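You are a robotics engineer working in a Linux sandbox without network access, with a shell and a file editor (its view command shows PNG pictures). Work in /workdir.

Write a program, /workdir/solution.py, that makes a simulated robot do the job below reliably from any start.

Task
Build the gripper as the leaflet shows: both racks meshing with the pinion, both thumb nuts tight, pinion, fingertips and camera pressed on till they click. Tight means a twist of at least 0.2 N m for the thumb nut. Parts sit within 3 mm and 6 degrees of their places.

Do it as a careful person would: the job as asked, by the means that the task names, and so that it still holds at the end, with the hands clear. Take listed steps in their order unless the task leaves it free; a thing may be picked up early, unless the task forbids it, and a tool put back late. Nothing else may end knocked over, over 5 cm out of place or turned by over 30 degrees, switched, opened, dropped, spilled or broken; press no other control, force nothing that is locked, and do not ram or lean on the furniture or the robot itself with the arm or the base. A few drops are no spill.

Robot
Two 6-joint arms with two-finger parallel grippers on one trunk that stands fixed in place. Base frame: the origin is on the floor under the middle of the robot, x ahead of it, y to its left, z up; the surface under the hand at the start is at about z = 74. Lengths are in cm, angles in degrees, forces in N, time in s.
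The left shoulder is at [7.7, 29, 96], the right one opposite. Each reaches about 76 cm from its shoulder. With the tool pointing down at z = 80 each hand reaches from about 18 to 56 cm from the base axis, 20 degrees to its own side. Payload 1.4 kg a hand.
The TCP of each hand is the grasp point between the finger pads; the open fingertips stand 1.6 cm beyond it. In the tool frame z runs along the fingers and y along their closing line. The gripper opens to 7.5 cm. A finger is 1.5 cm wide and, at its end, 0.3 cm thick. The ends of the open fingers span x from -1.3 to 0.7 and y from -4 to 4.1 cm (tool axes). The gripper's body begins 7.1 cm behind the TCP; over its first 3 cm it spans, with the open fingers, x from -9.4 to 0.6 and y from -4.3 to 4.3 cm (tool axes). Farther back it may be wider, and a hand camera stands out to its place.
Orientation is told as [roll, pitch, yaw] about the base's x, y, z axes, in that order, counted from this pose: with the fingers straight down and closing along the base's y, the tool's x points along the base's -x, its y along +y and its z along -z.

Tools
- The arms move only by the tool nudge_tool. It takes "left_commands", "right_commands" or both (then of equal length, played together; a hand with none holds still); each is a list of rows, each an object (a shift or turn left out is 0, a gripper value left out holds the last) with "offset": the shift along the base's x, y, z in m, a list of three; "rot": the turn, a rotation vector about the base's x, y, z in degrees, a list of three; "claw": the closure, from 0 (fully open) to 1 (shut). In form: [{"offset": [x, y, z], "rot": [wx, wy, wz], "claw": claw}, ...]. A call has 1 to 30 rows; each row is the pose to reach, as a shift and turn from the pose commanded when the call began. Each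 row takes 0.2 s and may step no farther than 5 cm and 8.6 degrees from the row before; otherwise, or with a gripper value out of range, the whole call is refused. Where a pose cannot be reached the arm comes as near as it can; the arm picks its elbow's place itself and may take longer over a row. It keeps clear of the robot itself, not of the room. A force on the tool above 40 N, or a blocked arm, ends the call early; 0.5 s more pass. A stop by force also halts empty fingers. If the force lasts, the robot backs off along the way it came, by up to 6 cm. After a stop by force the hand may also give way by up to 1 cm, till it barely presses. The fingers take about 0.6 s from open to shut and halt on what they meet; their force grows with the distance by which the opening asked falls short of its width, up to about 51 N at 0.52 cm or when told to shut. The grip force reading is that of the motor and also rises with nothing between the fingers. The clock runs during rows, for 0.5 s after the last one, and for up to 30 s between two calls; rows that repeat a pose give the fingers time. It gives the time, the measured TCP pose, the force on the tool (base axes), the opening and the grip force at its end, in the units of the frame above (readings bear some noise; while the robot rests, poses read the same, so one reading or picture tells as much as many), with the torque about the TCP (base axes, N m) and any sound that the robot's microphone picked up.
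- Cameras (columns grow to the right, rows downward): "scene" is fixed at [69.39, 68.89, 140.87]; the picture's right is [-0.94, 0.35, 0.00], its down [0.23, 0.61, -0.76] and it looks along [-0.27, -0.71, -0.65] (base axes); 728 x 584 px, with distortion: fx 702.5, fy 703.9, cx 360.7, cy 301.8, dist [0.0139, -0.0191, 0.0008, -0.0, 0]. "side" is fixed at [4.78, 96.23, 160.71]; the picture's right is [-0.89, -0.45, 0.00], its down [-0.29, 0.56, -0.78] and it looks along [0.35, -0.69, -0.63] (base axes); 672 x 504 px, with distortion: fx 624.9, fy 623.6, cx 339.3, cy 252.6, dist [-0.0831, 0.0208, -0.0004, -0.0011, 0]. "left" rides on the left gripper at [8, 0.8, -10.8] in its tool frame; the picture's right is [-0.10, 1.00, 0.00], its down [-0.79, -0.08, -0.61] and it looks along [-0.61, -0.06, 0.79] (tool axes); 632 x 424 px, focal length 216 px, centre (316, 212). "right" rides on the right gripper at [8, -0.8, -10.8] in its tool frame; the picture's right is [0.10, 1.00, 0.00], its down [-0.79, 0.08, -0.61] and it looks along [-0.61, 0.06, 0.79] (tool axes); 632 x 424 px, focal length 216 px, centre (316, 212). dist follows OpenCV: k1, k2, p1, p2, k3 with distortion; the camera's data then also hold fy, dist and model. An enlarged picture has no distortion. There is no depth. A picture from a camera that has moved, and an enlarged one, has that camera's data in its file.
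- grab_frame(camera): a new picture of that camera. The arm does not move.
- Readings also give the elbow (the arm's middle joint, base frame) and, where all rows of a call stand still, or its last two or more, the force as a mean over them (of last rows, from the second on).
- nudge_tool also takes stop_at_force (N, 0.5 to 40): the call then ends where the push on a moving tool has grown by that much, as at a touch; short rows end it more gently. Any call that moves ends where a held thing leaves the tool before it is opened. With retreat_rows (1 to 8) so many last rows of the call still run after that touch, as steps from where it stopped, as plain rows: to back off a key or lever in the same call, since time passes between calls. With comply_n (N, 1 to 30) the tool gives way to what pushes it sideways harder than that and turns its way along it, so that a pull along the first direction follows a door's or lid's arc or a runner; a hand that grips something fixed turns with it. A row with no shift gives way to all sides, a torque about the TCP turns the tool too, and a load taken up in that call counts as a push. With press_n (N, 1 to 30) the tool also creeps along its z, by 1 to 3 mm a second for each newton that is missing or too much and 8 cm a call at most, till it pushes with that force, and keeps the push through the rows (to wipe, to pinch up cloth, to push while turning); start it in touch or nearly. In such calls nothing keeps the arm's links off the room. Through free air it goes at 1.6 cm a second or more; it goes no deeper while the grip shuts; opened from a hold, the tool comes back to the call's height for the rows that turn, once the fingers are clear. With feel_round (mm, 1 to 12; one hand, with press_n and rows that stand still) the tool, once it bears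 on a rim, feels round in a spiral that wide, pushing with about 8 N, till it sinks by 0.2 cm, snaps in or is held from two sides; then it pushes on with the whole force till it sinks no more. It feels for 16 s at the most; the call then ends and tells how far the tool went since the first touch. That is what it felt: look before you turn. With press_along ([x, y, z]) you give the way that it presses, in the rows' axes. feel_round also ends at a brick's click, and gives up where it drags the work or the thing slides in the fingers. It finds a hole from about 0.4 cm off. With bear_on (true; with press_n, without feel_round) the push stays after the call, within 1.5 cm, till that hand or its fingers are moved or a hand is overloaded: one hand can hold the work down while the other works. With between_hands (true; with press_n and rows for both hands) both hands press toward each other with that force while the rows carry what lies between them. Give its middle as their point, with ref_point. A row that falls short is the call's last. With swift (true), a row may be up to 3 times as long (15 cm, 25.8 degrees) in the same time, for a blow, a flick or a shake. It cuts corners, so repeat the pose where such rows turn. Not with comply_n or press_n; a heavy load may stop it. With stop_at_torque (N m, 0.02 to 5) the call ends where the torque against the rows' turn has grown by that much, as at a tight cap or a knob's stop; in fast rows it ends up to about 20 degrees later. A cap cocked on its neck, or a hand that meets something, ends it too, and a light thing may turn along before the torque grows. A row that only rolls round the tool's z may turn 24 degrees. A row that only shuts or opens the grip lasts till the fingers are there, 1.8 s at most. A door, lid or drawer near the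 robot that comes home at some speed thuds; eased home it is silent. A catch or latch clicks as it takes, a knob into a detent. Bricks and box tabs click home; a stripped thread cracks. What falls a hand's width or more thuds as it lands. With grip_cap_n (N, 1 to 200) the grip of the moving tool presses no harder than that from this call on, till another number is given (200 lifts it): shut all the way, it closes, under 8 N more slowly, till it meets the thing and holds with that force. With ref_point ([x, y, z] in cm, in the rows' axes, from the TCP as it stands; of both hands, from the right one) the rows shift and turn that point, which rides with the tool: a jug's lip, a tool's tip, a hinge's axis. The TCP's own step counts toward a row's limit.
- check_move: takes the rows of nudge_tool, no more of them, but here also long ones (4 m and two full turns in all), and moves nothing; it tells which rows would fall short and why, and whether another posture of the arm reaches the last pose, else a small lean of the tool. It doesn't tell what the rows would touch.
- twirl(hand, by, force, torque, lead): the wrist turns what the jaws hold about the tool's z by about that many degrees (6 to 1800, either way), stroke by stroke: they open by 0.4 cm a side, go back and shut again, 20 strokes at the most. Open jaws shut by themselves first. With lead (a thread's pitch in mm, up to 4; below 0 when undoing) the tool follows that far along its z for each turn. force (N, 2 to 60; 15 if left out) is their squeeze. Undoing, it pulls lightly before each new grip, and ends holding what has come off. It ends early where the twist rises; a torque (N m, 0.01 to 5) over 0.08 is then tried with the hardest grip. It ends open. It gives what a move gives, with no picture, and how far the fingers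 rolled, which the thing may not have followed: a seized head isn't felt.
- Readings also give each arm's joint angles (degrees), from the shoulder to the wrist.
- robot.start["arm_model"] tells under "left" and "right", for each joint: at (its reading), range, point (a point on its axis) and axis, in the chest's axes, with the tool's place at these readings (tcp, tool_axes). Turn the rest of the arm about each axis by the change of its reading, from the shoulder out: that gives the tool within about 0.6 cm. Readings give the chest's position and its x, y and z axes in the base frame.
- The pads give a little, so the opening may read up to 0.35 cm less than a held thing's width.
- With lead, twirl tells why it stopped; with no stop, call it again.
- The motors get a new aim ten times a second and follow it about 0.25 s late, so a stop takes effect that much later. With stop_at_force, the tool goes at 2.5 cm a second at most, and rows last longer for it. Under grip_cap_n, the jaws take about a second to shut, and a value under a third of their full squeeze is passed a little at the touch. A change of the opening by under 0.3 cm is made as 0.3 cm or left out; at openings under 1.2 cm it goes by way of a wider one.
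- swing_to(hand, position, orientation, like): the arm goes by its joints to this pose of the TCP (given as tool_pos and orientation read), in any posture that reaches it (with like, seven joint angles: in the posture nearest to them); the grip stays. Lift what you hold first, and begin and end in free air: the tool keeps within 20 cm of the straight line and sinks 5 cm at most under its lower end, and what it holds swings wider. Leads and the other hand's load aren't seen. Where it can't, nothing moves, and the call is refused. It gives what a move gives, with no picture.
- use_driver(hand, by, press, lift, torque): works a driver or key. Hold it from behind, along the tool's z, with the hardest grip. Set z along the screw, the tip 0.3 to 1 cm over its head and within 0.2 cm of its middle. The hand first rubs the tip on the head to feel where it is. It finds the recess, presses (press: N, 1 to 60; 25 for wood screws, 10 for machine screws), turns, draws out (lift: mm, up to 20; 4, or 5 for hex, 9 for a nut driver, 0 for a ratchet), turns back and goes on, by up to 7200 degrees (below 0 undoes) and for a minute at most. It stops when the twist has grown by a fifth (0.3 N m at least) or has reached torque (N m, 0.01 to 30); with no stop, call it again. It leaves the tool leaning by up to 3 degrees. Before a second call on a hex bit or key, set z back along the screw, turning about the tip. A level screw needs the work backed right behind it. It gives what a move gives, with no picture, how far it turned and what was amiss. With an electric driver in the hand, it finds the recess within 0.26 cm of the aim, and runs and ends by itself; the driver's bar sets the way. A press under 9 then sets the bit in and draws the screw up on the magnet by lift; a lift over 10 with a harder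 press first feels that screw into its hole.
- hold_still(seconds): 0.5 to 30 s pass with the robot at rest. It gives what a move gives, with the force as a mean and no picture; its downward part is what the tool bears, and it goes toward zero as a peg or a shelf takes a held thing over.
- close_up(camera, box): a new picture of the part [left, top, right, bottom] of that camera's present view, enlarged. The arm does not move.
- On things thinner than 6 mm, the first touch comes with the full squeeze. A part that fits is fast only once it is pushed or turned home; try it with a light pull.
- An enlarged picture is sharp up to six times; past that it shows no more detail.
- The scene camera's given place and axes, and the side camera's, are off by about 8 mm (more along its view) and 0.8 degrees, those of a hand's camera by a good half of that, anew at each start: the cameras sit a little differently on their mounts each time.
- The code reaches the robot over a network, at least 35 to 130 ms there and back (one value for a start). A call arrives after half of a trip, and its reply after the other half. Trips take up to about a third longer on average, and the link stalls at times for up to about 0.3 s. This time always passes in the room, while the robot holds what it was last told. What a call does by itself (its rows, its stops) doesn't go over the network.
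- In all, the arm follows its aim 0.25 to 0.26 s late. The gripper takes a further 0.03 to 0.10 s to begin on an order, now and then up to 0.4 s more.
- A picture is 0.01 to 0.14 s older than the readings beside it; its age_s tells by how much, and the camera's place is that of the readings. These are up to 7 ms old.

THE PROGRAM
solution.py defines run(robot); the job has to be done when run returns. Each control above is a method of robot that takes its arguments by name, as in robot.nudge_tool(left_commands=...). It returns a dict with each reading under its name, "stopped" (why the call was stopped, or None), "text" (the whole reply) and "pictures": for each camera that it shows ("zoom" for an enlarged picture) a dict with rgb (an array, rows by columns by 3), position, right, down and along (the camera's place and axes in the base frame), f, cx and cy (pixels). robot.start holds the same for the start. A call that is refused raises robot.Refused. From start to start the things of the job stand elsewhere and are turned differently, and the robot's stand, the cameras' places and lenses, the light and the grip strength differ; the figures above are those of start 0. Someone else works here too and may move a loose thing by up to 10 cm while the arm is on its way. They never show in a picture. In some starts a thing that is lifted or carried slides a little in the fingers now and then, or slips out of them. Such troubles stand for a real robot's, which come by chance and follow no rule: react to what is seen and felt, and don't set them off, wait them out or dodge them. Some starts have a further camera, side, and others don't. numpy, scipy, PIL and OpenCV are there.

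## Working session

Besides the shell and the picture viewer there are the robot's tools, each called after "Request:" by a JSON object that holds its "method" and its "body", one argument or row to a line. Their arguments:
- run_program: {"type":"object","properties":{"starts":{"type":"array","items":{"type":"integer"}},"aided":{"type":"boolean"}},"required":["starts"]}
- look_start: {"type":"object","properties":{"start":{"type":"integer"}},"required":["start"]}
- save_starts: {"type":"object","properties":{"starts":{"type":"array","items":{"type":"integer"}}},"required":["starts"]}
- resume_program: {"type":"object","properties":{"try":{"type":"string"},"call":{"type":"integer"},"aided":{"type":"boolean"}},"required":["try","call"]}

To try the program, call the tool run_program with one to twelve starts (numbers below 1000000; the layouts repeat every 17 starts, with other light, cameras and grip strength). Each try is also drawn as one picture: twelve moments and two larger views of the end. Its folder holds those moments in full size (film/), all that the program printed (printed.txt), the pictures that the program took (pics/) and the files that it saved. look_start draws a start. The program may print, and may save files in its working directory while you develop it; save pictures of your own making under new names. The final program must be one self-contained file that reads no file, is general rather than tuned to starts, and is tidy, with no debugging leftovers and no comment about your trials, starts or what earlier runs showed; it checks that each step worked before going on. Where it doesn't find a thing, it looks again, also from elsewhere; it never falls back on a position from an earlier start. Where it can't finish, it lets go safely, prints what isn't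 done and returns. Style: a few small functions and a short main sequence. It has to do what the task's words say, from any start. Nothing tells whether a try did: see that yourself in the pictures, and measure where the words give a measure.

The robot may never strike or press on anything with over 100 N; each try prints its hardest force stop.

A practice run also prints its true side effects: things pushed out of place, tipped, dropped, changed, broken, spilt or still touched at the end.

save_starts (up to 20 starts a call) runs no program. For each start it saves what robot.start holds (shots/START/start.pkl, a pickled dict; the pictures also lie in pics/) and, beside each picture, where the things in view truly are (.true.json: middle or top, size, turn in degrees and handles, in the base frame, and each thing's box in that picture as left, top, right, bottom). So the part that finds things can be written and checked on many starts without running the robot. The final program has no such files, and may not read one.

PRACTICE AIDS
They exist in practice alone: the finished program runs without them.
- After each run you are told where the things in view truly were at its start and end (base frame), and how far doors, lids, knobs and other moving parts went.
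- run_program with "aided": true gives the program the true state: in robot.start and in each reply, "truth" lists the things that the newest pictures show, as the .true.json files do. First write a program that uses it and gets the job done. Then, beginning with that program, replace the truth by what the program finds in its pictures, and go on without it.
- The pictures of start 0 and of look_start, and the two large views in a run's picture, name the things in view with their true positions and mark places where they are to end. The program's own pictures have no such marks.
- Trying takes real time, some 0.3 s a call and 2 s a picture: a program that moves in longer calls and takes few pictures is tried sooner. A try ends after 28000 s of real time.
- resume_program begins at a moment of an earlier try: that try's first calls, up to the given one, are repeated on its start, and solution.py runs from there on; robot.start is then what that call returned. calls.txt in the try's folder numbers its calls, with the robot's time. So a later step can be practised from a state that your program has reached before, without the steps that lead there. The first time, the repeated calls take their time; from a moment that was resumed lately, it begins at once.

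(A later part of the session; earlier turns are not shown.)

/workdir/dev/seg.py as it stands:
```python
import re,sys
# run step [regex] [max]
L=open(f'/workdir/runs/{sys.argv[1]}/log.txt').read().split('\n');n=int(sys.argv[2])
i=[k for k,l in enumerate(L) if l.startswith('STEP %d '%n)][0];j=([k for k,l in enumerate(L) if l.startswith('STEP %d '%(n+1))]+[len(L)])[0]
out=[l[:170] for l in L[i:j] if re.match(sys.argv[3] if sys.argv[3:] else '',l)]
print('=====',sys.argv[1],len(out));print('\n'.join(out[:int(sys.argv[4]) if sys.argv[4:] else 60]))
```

View /workdir/runs/042_start36/fits1504.jpg

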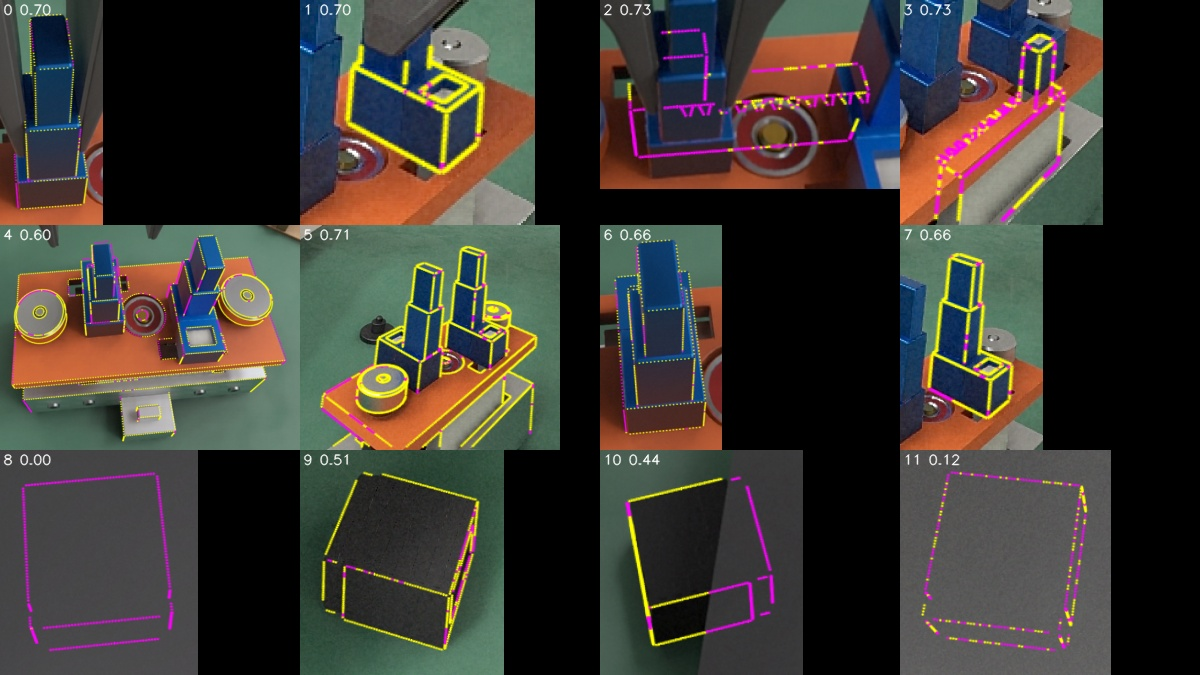

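```bash
cd /workdir && python3 dev/seg.py 042_start50 5 'sink|press|==|TROUB|helper|TRUE' 70 | cut -c1-170;  python3 dev/seg.py 042_start50 4 'TRUE' 70 | cut -c1-170; python3 dev/seg.py 042_start48 4 'sink|press|==|TROUB|helper|TRUE' 70 | cut -c1-170;python3 dev/seg.py 042_start36 5 'sink|press|==|TROUB|helper|TRUE' 70 | cut -c1-170
```

```text
===== 042_start50 30
== rack left 1 w 0.81 at [32. 30. 76.] lean 20 20
helper 90 60 10 -3.95 -4.39
sink [0.3 -4.0 26.6 -0.3 -0.3 -0.4]
sink [1.0 -4.2 26.5 -0.5 -0.4 -0.3]
sink [1.8 -4.5 26.4 -0.6 -0.5 -0.2]
sink [2.5 -4.7 26.5 -0.8 -0.7 -0.1]
sink [3.3 -4.9 26.4 -1.0 -0.8 -0.1]
sink [3.8 -5.2 26.5 -0.7 -0.7 0.0]
sink [4.5 -5.5 26.5 -0.7 -0.8 0.1]
TROUBLE the rack does not go home call 712 t 855.4
== rack right 1 w 1.14 at [36.  5. 76.] lean 0 0
helper 270 70 13 -3.54 -4.35
sink [-5.4 -3.5 33.0 -3.6 1.5 0.5]
sink [-3.9 -4.0 33.1 -3.8 1.9 0.5]
sink [-2.4 -4.6 33.0 -3.7 1.5 0.6]
sink [-1.2 -5.0 33.0 -4.0 1.1 0.9]
sink [0.1 -5.3 32.9 -4.2 1.1 0.7]
sink [1.2 -5.6 33.0 -3.8 1.0 0.5]
sink [2.1 -5.9 32.9 -4.3 0.8 0.1]
TROUBLE the rack does not go home call 982 t 1093.7
== rack right 1 w 0.81 at [ 25. -27.  76.] lean -1 -1
TROUBLE the right arm was stopped: out of reach call 1006 t 1160.6
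== rack right 2 w 1.14 at [ 25. -27.  76.] lean -1 0
== rack right 1 w 0.81 at [36.  5. 76.] lean 0 -1
helper 255 60 13 -3.31 -3.87
sink [-7.4 1.6 9.9 -0.4 3.9 -0.1]
sink [-1.6 0.2 2.0 -0.3 1.6 -0.0]
press 5 [ 0.  0. -0.] [-0.4, -0.9, 6.8] 
sink [-1.5 0.2 0.5 -0.3 1.5 -0.0]
TRUE (-0.50 1.75 foot 2.7 top 7.5 yaw 0 tilt 0) (0.42 -1.75 foot 2.7 top 7.5 yaw -180 tilt 0) body [33.5, -18.9, 77.8] -21.0
===== 042_start50 1
TRUE (0.50 -1.73 foot 2.7 top 7.5 yaw 179 tilt 0) body [33.4, -18.8, 77.8] -20.0
===== 042_start48 12
== rack left 1 w 0.81 at [37. 43. 76.] lean 0 1
helper 90 70 4 -4.26 -4.74
sink [-0.7 -1.4 26.6 0.2 0.3 -0.2]
sink [0.1 -1.7 26.6 0.0 0.2 -0.4]
sink [0.6 -1.8 26.6 -0.3 -0.2 -0.5]
sink [1.4 -2.1 26.4 0.2 0.1 0.2]
sink [1.8 -2.6 26.4 -0.2 -0.1 0.1]
sink [-1.7 1.2 9.7 -0.1 1.7 -0.4]
sink [0.0 0.6 3.2 1.3 0.9 -0.2]
press 5 [-1.2 -1.5 -0. ] [-0.5, 2.9, 6.1] 
sink [0.1 0.4 0.4 1.1 1.0 -0.1]
TRUE (0.49 -1.71 foot 2.7 top 7.5 yaw -180 tilt 0) body [37.9, -0.6, 77.8] 141.0
===== 042_start36 8
== rack left 1 w 0.81 at [37. 27. 76.] lean -1 -1
helper 90 70 7 -3.85 -4.54
sink [-3.3 1.0 34.0 1.0 1.4 -0.2]
sink [-2.2 0.8 34.0 0.8 0.8 -0.1]
sink [-1.1 0.2 4.6 -0.0 1.7 0.1]
press 5 [ 2.3 -1.4 -0. ] [-0.4, -0.3, 4.2] 
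sink [0.3 0.5 0.4 0.5 1.8 0.1]
TRUE (-0.57 1.74 foot 2.7 top 7.5 yaw 0 tilt 0) (0.38 -1.77 foot 2.7 top 7.5 yaw -180 tilt 0) body [38.7, 5.9, 77.8] -121.0
```

View /workdir/runs/042_start50/fits712.jpg

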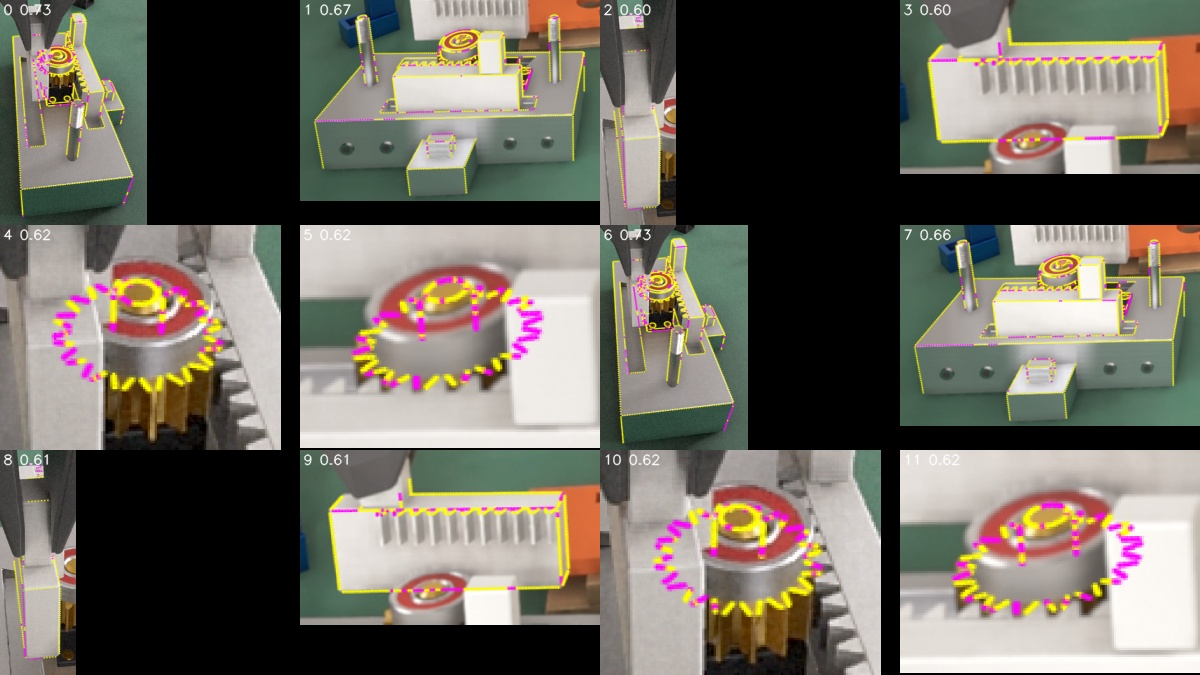

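```bash
cd /workdir && for s in 41 47 49 37; do python3 dev/seg.py 042_start$s 15 'sink|press|==|TROUB|helper|TRUE' 40 | cut -c1-130; done;  python3 dev/seg.py 042_start46 13 'sink|press|==|TROUB|helper|TRUE' 40 | cut -c1-130
```

```text
===== 042_start41 13
== camera left 2 w 2.2 at [46. 33. 75.] lean -1 0
== camera left 1 w 2.2 at [52. 12. 75.] lean 50 -40
helper 75 70 9 -3.77 -3.89
sink [-1.0 -0.6 8.5 -1.0 0.4 0.4]
sink [-1.2 -0.5 10.7 -2.2 0.9 0.4]
sink [-1.1 -0.8 8.6 -1.6 -0.3 0.0]
sink [-0.9 -1.1 9.0 -2.0 -1.0 0.2]
sink [-1.4 -0.6 11.2 -2.7 0.1 0.1]
sink [-1.7 -0.8 11.9 -3.0 0.7 -0.0]
sink [-0.9 -0.8 8.3 -0.6 0.6 0.7]
sink [0.1 -0.2 7.4 -1.0 -0.7 0.5]
press 19 [-0.  0. -0.] [1.0, -1.3, 17.1] snap
TRUE (0.01 -3.96 foot 1.8 top 5.0 yaw 179 tilt 0) body [37.2, 18.7, 77.8] 176.0
===== 042_start47 18
== camera right 1 w 2.2 at [23.  4. 75.] lean 50 -39
helper 270 70 12 -3.69 -3.79
sink [-0.3 1.6 9.5 1.1 -1.5 -0.2]
sink [-0.3 1.5 9.5 1.1 -1.3 -0.2]
sink [-0.2 1.4 9.3 1.1 -1.5 -0.2]
sink [-0.3 1.6 9.5 1.2 -1.5 -0.2]
sink [-0.5 1.9 9.6 1.4 -1.2 -0.3]
sink [-0.1 1.3 9.2 1.2 -1.3 -0.3]
sink [-0.2 1.6 9.5 1.3 -1.4 -0.4]
TROUBLE the camera does not go home call 1547 t 2234.7
== camera right 1 w 2.2 at [ 35. -21.  76.] lean 1 1
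helper 270 70 13 -2.3 -2.73
sink [-1.2 -0.0 8.9 0.8 2.8 -0.7]
sink [-2.0 -0.4 8.0 0.7 2.8 -0.7]
sink [-1.0 0.9 5.4 -0.9 -0.9 0.5]
sink [-0.7 1.1 3.8 0.0 -0.3 0.6]
press 19 [ 0. -0. -0.] [2.0, -1.3, 20.4] snap
TRUE (0.00 -3.86 foot 1.8 top 5.0 yaw -178 tilt 0) body [36.7, -33.6, 77.8] -4.0
===== 042_start49 11
== camera left 2 w 2.2 at [45. 36. 75.] lean -1 0
== camera right 1 w 2.2 at [43.  6. 75.] lean 50 -40
helper 315 60 15 -3.49 -4.08
sink [-1.6 -0.0 8.9 0.6 1.6 0.3]
sink [-1.7 -0.2 8.9 0.5 1.7 0.3]
sink [-0.9 -0.1 8.4 0.5 1.8 -0.0]
sink [0.7 0.1 6.3 0.4 0.3 -0.6]
press 19 [-0. -0. -0.] [-1.3, 2.7, 13.6] 
sink [-0.2 -0.5 2.9 0.5 1.4 -0.0]
press 25 [ 0.  0. -0.] [-0.4, 3.2, 19.3] snap
TRUE (0.04 -3.99 foot 1.8 top 5.0 yaw -180 tilt 0) body [35.4, -9.5, 77.8] 43.0
===== 042_start37 8
== camera right 2 w 2.2 at [36. 19. 75.] lean 52 -40
== camera left 1 w 2.2 at [29. 17. 76.] lean -30 -30
helper 90 70 15 -3.45 -3.56
sink [-2.8 -1.2 10.3 1.9 1.9 0.4]
sink [-1.5 0.3 8.2 2.7 1.3 -0.2]
sink [-0.4 1.3 7.0 -1.0 0.4 0.9]
press 19 [ 0. -0. -0.] [1.3, -1.0, 15.1] snap
TRUE (0.04 -3.96 foot 1.8 top 5.0 yaw 179 tilt 0) body [35.4, 29.8, 77.8] -177.0
===== 042_start46 55
== tip right 3 w 2.28 at [ 29. -14.  75.] lean -2 0
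== tip left 2 w 2.28 at [ 33. -29.  75.] lean 50 -40
== tip left 1 w 2.28 at [33. 29. 75.] lean 0 -1
helper 60 70 11 -4.03 -4.91
sink [-0.2 5.8 24.0 34.4 -1.4 -0.0]
sink [-0.4 -3.0 19.2 -24.7 0.7 0.5]
sink [-0.5 0.1 16.4 1.9 0.5 -0.1]
sink [-0.2 0.3 16.3 0.4 -1.0 -0.4]
press 19 [ 0. -0. -0.] [1.5, -0.4, 20.0] 
sink [-0.3 0.5 16.5 0.8 -0.7 -0.4]
press 25 [ 0. -0. -0.] [-2.4, 0.8, 23.0] 
sink [-0.3 0.7 16.5 0.8 -0.4 -0.5]
press 30 [ 0. -0. -0.] [-2.8, 0.4, 26.2] 
sink [-0.3 0.9 16.5 0.8 -0.6 -0.4]
sink [-0.5 0.9 16.5 0.9 -0.6 -0.3]
sink [-0.4 1.2 16.2 0.5 -1.1 -0.5]
press 19 [ 0. -0. -0.] [-3.1, 1.1, 19.0] 
sink [-0.3 1.3 16.4 0.9 -0.8 -0.4]
press 25 [ 0. -0. -0.] [0.9, -0.9, 23.9] 
sink [-0.3 1.5 16.5 0.9 -0.7 -0.5]
press 30 [ 0. -0. -0.] [0.1, 0.0, 26.9] 
sink [-0.3 1.7 16.4 0.9 -0.8 -0.6]
sink [0.2 0.6 16.7 0.4 -1.1 0.1]
sink [0.4 0.8 16.3 0.4 -1.3 0.0]
press 19 [-0. -0. -0.] [0.2, -0.7, 19.3] 
sink [0.3 1.0 16.6 0.7 -0.9 0.1]
press 25 [-0. -0. -0.] [-3.3, 1.4, 22.9] 
sink [-0.2 1.2 16.4 0.8 -0.6 0.0]
press 30 [ 0. -0. -0.] [0.4, 0.0, 27.3] 
sink [-0.3 1.3 16.4 0.7 -0.6 -0.1]
sink [-1.4 0.7 16.6 0.4 -0.3 -0.0]
sink [-1.1 0.8 16.3 0.3 -0.6 -0.1]
press 19 [ 0. -0. -0.] [3.0, -1.2, 20.1] 
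sink [-1.1 1.0 16.4 0.5 -0.6 -0.0]
press 25 [ 0. -0. -0.] [-2.1, 1.5, 22.8] 
sink [-1.2 1.3 16.4 0.4 -0.8 -0.1]
press 30 [ 0. -0. -0.] [1.4, -1.7, 28.3] 
sink [-1.3 1.6 16.4 0.4 -0.8 -0.2]
sink [-1.0 0.5 16.7 0.1 -0.7 -0.3]
sink [-0.8 0.6 16.3 -0.1 -0.8 -0.6]
```

```bash
cd /workdir && python3 dev/seg.py 042_start41 14 '.' 40 | cut -c1-150;  python3 dev/seg.py 042_start42 13 '.' 22 | cut -c1-150; python3 dev/seg.py 042_start44 14 '.' 22 | cut -c1-150; python3 dev/seg.py 042_start47 14 '.' 22 | cut -c1-150
```

```text
===== 042_start41 74
STEP 14 call 1315 t 1778.0 real 2838 cpu 115
== tip right 3 w 2.28 at [ 40. -11.  75.] lean 0 0
pick 0.71 [-1.1 2.5 -2.8 -0.1 0.0 0.2]
pick 0.7 [0.1 0.3 -0.0 -0.0 0.2 0.1]
settled [0.2 1.1 -0.3 0.2 -0.1 0.1]
held 0 0.56 0.56 [0.2 0.4 -0.5 -0.7 -0.0 -0.6] gap -0.17
held 0 0.62 0.62 [0.0 0.0 -0.0 -0.1 0.0 -0.0] gap -0.17
put [-2.9 -1.5 -1.4 -0.1 0.4 -0.1]
== tip left 2 w 2.28 at [33. -6. 75.] lean 50 -40
pick 0.66 [2.3 0.3 1.1 0.3 0.3 -0.1]
pick 0.77 [0.2 0.4 1.0 -0.8 -0.3 -0.3]
#1338 stopped: stopped in row 5 (left hand): the force on the tool passed its limit at 40 N (the readings are from after the stop); the commanded pose
TROUBLE the left arm was stopped: stopped in row 5 (left hand): the force on the tool passed its limit at 40 N (the readings are from after the stop);
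identify [33.4 -6.3 74.8] 3.29 [('tip', 8.0), ('tip', 5.1)]
== tip right 3 w 2.28 at [33. -6. 75.] lean -1 0
pick 0.64 [-1.8 2.6 -2.9 0.0 -0.2 0.4]
pick 0.62 [-0.1 0.2 -0.3 -0.0 -0.1 0.0]
settled [2.3 0.1 0.3 0.2 -0.5 -0.3]
held 0 0.7 0.7 [0.1 -0.1 -0.5 1.1 -2.4 -0.4] gap -0.17
held 0 0.66 0.66 [-0.0 -0.1 -0.1 0.2 -0.8 0.1] gap -0.17
put [-8.4 0.1 -4.1 -0.2 1.8 0.4]
== tip left 2 w 2.28 at [ 33. -28.  75.] lean 50 -40
pick 0.56 [7.8 -1.7 3.4 0.3 -0.1 1.4]
pick 0.62 [-1.1 3.1 0.8 1.0 -0.0 -0.1]
settled [1.3 -0.4 0.1 0.0 0.0 -0.0]
held 0 0.31 0.67 [0.2 -0.5 -4.0 -0.4 -1.3 -0.2] gap -0.16
held 0 0.65 0.65 [-1.0 0.2 1.3 -0.1 -0.6 -0.1] gap -0.16
put [-2.3 -0.3 -0.2 -0.2 0.5 -0.1]
== tip left 1 w 2.28 at [36. 31. 75.] lean 0 -1
pick 0.67 [2.1 -0.3 -2.7 0.2 -0.2 -0.5]
pick 0.71 [-0.3 -0.3 0.2 -0.2 0.1 0.2]
settled [0.5 -0.2 -0.0 0.1 -0.3 0.0]
held 0 0.51 0.51 [-0.4 0.9 -1.3 -1.6 -0.6 -0.9] gap -0.16
held 0 0.53 0.53 [0.5 0.2 -1.1 -0.6 -1.0 -0.4] gap -0.16
body 0.66 [0.1 -0.2 0.5 -0.2 -0.0 -0.3]
helper 45 70 16 -3.73 -4.21
body 0.64 [-0.1 0.4 -0.7 0.1 0.1 0.2]
side 0.68 [3.2 -0.7 5.4 0.9 -0.1 -0.2]
held 1 0.62 0.62 [-1.0 -0.4 2.1 1.8 2.0 1.1] gap -0.16
refit finger 2 0.74 [-0.1 0.2 0.1 -0.3 -0.9 0.1]
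===== 042_start42 83
STEP 13 call 1254 t 1602.5 real 2654 cpu 105
== tip right 3 w 2.28 at [ 48. -15.  75.] lean 0 0
pick 0.67 [-1.8 1.8 -2.5 -0.0 0.1 0.5]
pick 0.64 [-0.5 0.3 -0.2 -0.2 0.1 -0.1]
settled [-0.6 1.3 -0.9 -0.1 -0.1 0.4]
held 0 0.45 0.61 [-1.4 0.6 8.9 -0.0 -27.3 0.3] gap -0.17
TROUBLE the right arm cannot reach call 1264 t 1622.5
held 0 0.67 0.67 [0.1 0.0 -0.1 0.0 0.0 0.0] gap -0.17
put [0.2 -0.8 -1.6 -0.3 0.0 0.2]
identify [ 47.2 -16.2  74.8] 2.89 [('tip', 6.9), ('tip', 5.3)]
== tip right 3 w 2.28 at [ 47. -16.  75.] lean 1 0
pick 0.69 [-4.1 -3.3 -3.1 0.3 0.2 -0.2]
pick 0.69 [-0.4 0.2 0.1 0.1 0.3 -0.0]
settled [-0.1 -1.2 -0.1 0.2 0.3 -0.1]
held 0 0.51 0.51 [1.0 -0.4 -0.7 0.8 -0.2 0.6] gap -0.17
held 0 0.49 0.63 [-1.2 0.8 9.9 -0.1 -27.8 -0.6] gap -0.17
put [1.5 4.6 1.4 0.4 -0.1 0.6]
== tip left 2 w 2.28 at [ 29. -18.  75.] lean 50 -40
pick 0.74 [2.9 -4.6 -0.0 -0.2 -0.2 0.5]
pick 0.74 [-0.6 0.3 -0.1 -0.1 -0.1 0.1]
settled [-0.6 -1.7 -0.1 -0.4 0.1 -0.2]
held 0 0.68 0.68 [1.2 -0.5 -2.6 -0.2 0.7 -0.0] gap -0.17
===== 042_start44 74
STEP 14 call 1360 t 1797.2 real 2974 cpu 110
== tip left 3 w 2.28 at [20. -2. 75.] lean -10 -10
pick 0.1 [3.5 13.0 -0.0 0.0 -0.0 -1.7]
TROUBLE the tip is not where it was call 1364 t 1811.7
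identify [29.3 -0.1 74.8] 3.36 [('tip', 5.4), ('tip', 5.4)]
== tip left 3 w 2.28 at [29. -0. 75.] lean 10 10
pick 0.67 [-1.4 -0.0 -0.4 -0.2 -0.1 0.1]
pick 0.71 [-0.3 -0.0 -0.3 0.1 0.0 -0.0]
settled [0.8 -0.9 1.0 -0.3 -0.2 -0.1]
held 0 0.57 0.57 [0.1 -0.4 -0.6 0.3 -0.1 0.5] gap -0.16
held 0 0.48 0.48 [0.0 -0.0 -0.1 0.1 0.1 0.0] gap -0.16
put [-5.3 -0.3 -0.7 0.4 0.9 -0.0]
== tip right 2 w 2.28 at [34. 27. 75.] lean 50 -40
pick 0.73 [-1.1 -0.8 2.5 0.3 0.0 0.0]
pick 0.74 [-1.0 0.0 -0.5 0.2 0.1 0.0]
settled [1.2 0.6 -1.2 0.3 -0.2 -0.1]
held 0 0.53 0.53 [-1.2 -0.9 -0.4 2.1 -0.7 1.5] gap -0.16
held 0 0.6 0.6 [0.3 1.3 -0.3 -1.6 0.1 -1.0] gap -0.16
put [-0.7 1.2 -0.2 0.7 -0.1 -0.1]
== tip right 1 w 2.28 at [ 33. -27.  75.] lean 0 -1
pick 0.71 [1.5 0.2 -0.8 -0.4 0.1 -0.4]
pick 0.7 [-0.6 0.5 -0.4 -0.2 0.2 -0.1]
===== 042_start47 69
STEP 14 call 1294 t 1914.2 real 3095 cpu 103
== tip left 3 w 2.28 at [ 26. -10.  75.] lean 0 0
pick 0.66 [-0.7 -0.3 1.3 -0.0 0.0 0.2]
pick 0.69 [0.7 -0.2 -0.2 -0.0 0.0 0.0]
settled [2.0 -0.8 -0.9 -0.1 -0.2 0.2]
held 0 0.62 0.62 [-0.1 0.5 -0.8 -0.1 -1.5 0.2] gap -0.17
held 0 0.58 0.58 [-0.1 -0.6 -0.1 0.3 -1.2 0.2] gap -0.17
put [-2.2 -1.0 -3.0 -0.2 0.4 -0.2]
== tip right 2 w 2.28 at [32. 30. 75.] lean 50 -40
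pick 0.4 [8.1 10.5 1.8 0.0 0.0 1.4]
pick 0.27 [8.2 18.9 0.4 -0.0 0.1 -0.6]
TROUBLE the tip is not where it was call 1319 t 1965.9
travel left -0.26
identify [31.9 29.9 74.8] 3.19 [('tip', 4.6), ('tip', 3.4)]
travel left -0.17
identify [31.9 29.7 74.5] 3.19 [('tip', 7.7), ('tip', 5.4)]
== tip left 2 w 2.28 at [32. 30. 75.] lean 50 -40
travel left -1.45
pick 0.61 [1.7 -4.1 -1.9 -0.2 -0.2 -0.2]
pick 0.61 [-0.1 -0.7 0.2 -0.1 -0.2 -0.9]
settled [-0.0 -1.1 -0.5 0.1 0.2 -0.1]
held 0 0.6 0.6 [-0.8 -0.4 -0.0 -0.3 -0.7 0.0] gap -0.17
```

```bash
cd /workdir && python3 dev/seg.py 042_start46 13 'pick|held 0|put|==' 24 | cut -c1-130; grep -A22 "^#1338 " runs/042_start41/replies.txt | cut -c1-250; echo; cat runs/042_*/log.txt | awk '/^==/{n=$2} /^held/ && $3!=$4 {print n,$0}' | cut -c1-100; grep -c "^held" runs/042_*/log.txt | tr '\n' ' '; grep -h "^travel" runs/042_*/log.txt | awk '{printf "%s ",$3}'
```

```text
===== 042_start46 36
== tip right 3 w 2.28 at [ 29. -14.  75.] lean -2 0
pick 0.73 [0.3 1.5 -2.2 -0.4 -0.8 -0.2]
pick 0.74 [-0.2 0.1 -0.3 -0.4 -0.3 -0.1]
held 0 0.55 0.55 [0.1 0.1 -0.8 0.1 -0.2 -1.3] gap -0.15
held 0 0.52 0.52 [0.1 0.0 -0.2 0.0 0.0 0.1] gap -0.15
put [-4.9 -0.0 -2.1 -0.3 0.7 -0.1]
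== tip left 2 w 2.28 at [ 33. -29.  75.] lean 50 -40
pick 0.47 [9.6 -13.0 3.0 0.2 -0.3 3.4]
pick 0.37 [-2.9 -6.7 0.9 0.6 -0.4 1.2]
held 0 0.54 0.54 [-0.3 -0.4 -0.5 -0.3 -0.8 0.2] gap -0.15
held 0 0.48 0.69 [3.0 -0.2 -8.1 0.2 -3.8 0.1] gap -0.15
put [-0.9 1.3 8.9 -0.1 1.1 0.1]
== tip left 1 w 2.28 at [33. 29. 75.] lean 0 -1
pick 0.38 [-7.2 -14.7 0.8 -0.3 0.4 -5.7]
pick 0.4 [-2.5 -2.8 -2.1 -0.1 0.2 0.6]
held 0 0.46 0.65 [-5.9 -0.3 9.5 -0.3 -7.3 0.3] gap -0.18
held 0 0.63 0.63 [-0.4 -0.1 0.7 0.2 0.6 0.2] gap -0.18
held 0 0.45 0.6 [-4.1 -1.0 6.6 0.2 -5.9 0.1] gap -0.18
put [-2.4 1.1 -4.5 0.5 0.3 0.0]
== tip left 3 w 2.28 at [36. 15. 75.] lean 2 0
pick 0.72 [-8.2 -2.3 -3.5 0.1 0.1 0.5]
pick 0.64 [-0.2 0.0 -0.3 0.0 -0.1 -0.1]
held 0 0.63 0.63 [-0.2 0.5 -0.8 -0.0 -0.9 -0.4] gap -0.18
held 0 0.57 0.57 [-0.0 -0.0 0.1 0.1 0.5 0.2] gap -0.18
#1338 nudge_tool {} rows=5
t: 1829.9
left_tool_pos: [31.73, -5.55, 76.04]
left_orientation: [-5.7, -49.1, -54.8]
left_wrist_force: [-0.6, 0.1, 0.7]
left_torque: [0.03, -0.01, -0.01]
left_finger_gap: 4.12
left_grip_force: 0.0
left_joint angles: [51.2, 35.4, 0.0, 131.4, -35.6, 81.5, -2.4]
left_elbow: [16.81, 16.48, 117.52]
right_tool_pos: [19.37, -53.78, 98.18]
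right_orientation: [-2.8, -10.2, -61.1]
right_wrist_force: [-0.3, 0.2, 0.2]
right_torque: [0.01, -0.02, -0.01]
right_finger_gap: 4.11
right_grip_force: 0.1
right_joint angles: [-59.0, 0.4, 0.0, 103.0, 66.5, 93.2, 2.0]
right_elbow: [7.1, -31.89, 122.42]
left joints allow a turn about the tool's z of: [120.0, -120.0]
chest position: [0.01, -0.01, 96.01]
chest axes: [[1.0, 0.0, 0.0], [0.0, 1.0, 0.0], [0.0, 0.0, 1.0]]
stops so far: 1, the hardest at 40 N
stopped in row 5 (left hand): the force on the tool passed its limit at 40 N (the readings are from after the stop); the commanded pose is now the measured one

rack held 1 0.31 0.43 [6.6 0.4 7.5 0.0 5.1 0.3] gap -0.11
rack held 1 0.31 0.57 [-6.9 -1.1 -7.1 -1.6 -4.7 1.5] gap -0.11
servo held 0 0.47 0.56 [-2.0 0.0 -0.7 -0.1 -1.0 -0.0] gap -0.09
camera held 1 0.5 0.62 [-1.5 0.2 -0.2 -0.1 -2.7 0.2] gap -0.09
tip held 0 0.31 0.67 [0.2 -0.5 -4.0 -0.4 -1.3 -0.2] gap -0.16
camera held 0 0.42 0.63 [0.6 -0.2 -1.5 0.6 1.9 0.8] gap -0.11
tip held 0 0.45 0.61 [-1.4 0.6 8.9 -0.0 -27.3 0.3] gap -0.17
tip held 0 0.49 0.63 [-1.2 0.8 9.9 -0.1 -27.8 -0.6] gap -0.17
tip held 1 0.49 0.62 [0.8 1.4 -2.2 -1.0 -4.0 -0.8] gap -0.17
tip held 0 0.5 0.63 [-2.0 0.4 2.3 -0.5 2.7 0.3] gap -0.17
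tip held 1 0.47 0.57 [2.5 -0.9 -5.2 0.4 -5.4 0.2] gap -0.17
nut held 0 0.21 0.71 [-2.1 0.0 0.8 -0.3 0.8 0.1] gap -0.19
tip held 0 0.48 0.69 [3.0 -0.2 -8.1 0.2 -3.8 0.1] gap -0.15
tip held 0 0.46 0.65 [-5.9 -0.3 9.5 -0.3 -7.3 0.3] gap -0.18
tip held 1 0.33 0.39 [-0.8 -0.2 0.8 1.9 -7.2 1.0] gap -0.18
tip held 1 0.37 0.44 [7.0 0.3 -7.5 -1.5 33.9 0.1] gap -0.18
tip held 1 0.42 0.51 [-4.4 0.2 -2.1 -0.5 -25.6 -0.6] gap -0.18
tip held 1 0.43 0.52 [2.9 0.9 0.5 0.6 1.6 0.4] gap -0.18
tip held 0 0.45 0.6 [-4.1 -1.0 6.6 0.2 -5.9 0.1] gap -0.18
tip held 0 0.48 0.68 [-3.1 -0.3 5.6 -0.4 4.4 -0.6] gap -0.15
tip held 0 0.44 0.66 [-1.6 -0.1 -0.4 -0.0 -4.2 0.0] gap -0.18
tip held 0 0.46 0.69 [-1.1 0.7 9.9 0.1 -29.1 0.1] gap -0.17
tip held 0 0.34 0.64 [-3.4 0.9 3.6 -0.8 6.3 0.7] gap -0.17
tip held 1 0.46 0.53 [1.9 -0.6 -3.9 1.5 -4.4 0.8] gap -0.17
tip held 0 0.49 0.71 [-1.0 0.4 2.9 -0.1 7.8 0.1] gap -0.15
tip held 0 0.42 0.72 [0.9 0.8 -2.2 0.5 2.8 -0.4] gap -0.15
finger held 0 0.36 0.72 [2.4 -0.6 13.8 0.6 -3.2 -0.6] gap -0.12
tip held 0 0.46 0.65 [-0.6 0.5 8.9 -0.1 -27.7 -0.1] gap -0.17
tip held 0 0.47 0.61 [-0.9 0.6 9.0 -0.0 -27.2 0.1] gap -0.17
tip held 0 0.5 0.66 [1.9 0.6 -4.4 0.1 0.7 -0.1] gap -0.17
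tip held 0 0.22 0.64 [-1.6 0.5 -0.6 -1.6 -0.2 2.6] gap -0.17
nut held 0 0.3 0.67 [-1.9 0.1 0.3 -0.0 -0.4 -0.0] gap -0.16
tip held 0 0.49 0.65 [2.7 0.6 -0.5 -0.1 7.6 0.1] gap -0.17
runs/042_start35/log.txt:132 runs/042_start36/log.txt:131 runs/042_start37/log.txt:151 runs/042_start41/log.txt:154 runs/042_start42/log.txt:143 runs/042_start44/log.txt:140 runs/042_start46/log.txt:202 runs/042_start47/log.txt:164 runs/042_start48/log.txt:203 runs/042_start49/log.txt:161 runs/042_start50/log.txt:310 runs/042_start51/log.txt:140 -1.08 -0.45 -1.89 -1.94 -0.09 -0.26 -0.17 -1.45 -1.57 
```

View /workdir/runs/042_start46/fits1701.jpg

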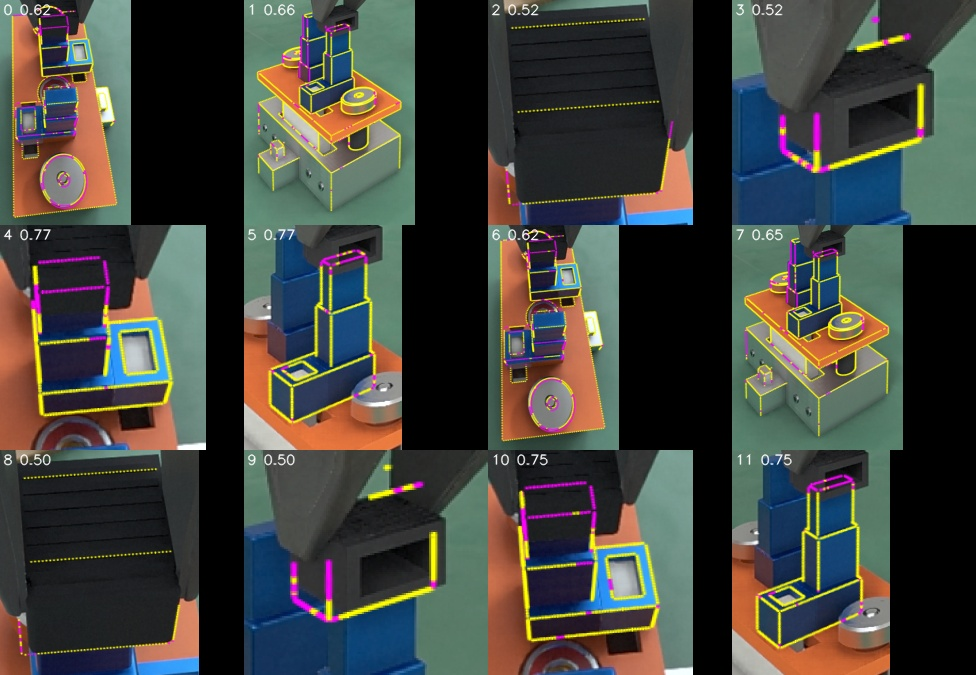

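View /workdir/runs/042_start47/fits1319.jpg

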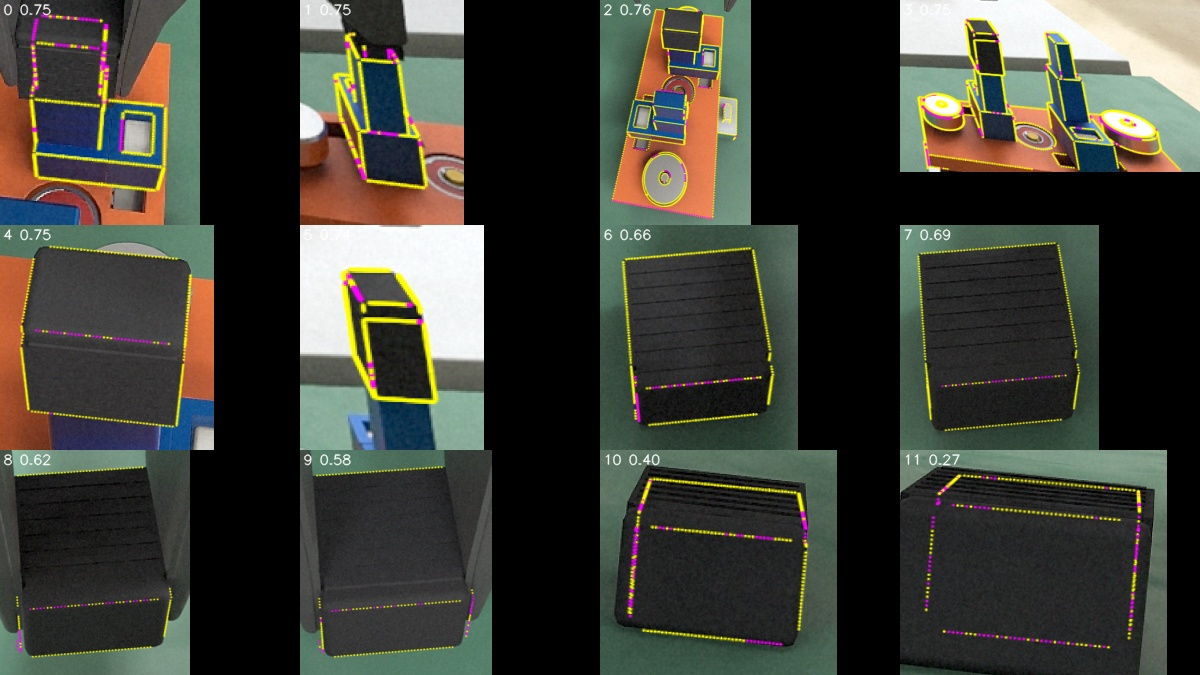

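```bash
cd /workdir && ls runs/042_start35/pics | tail -5; ls runs/042_start35/pics | wc -l; ls runs/042_start35/film; grep -n "STEP 1[345]" runs/042_start35/log.txt
```

```text
967_zoom.png
969_zoom.json
969_zoom.png
988_zoom.json
988_zoom.png
986
00_0s.png
01_59s.png
02_125s.png
03_213s.png
04_334s.png
05_521s.png
06_717s.png
07_939s.png
08_1158s.png
09_1430s.png
10_1761s.png
11_2084s.png
615:STEP 13 call 1271 t 1761.2 real 2851 cpu 100
668:STEP 14 call 1350 t 1874.5 real 3012 cpu 107
721:STEP 15 call 1418 t 1974.4 real 3159 cpu 114
```

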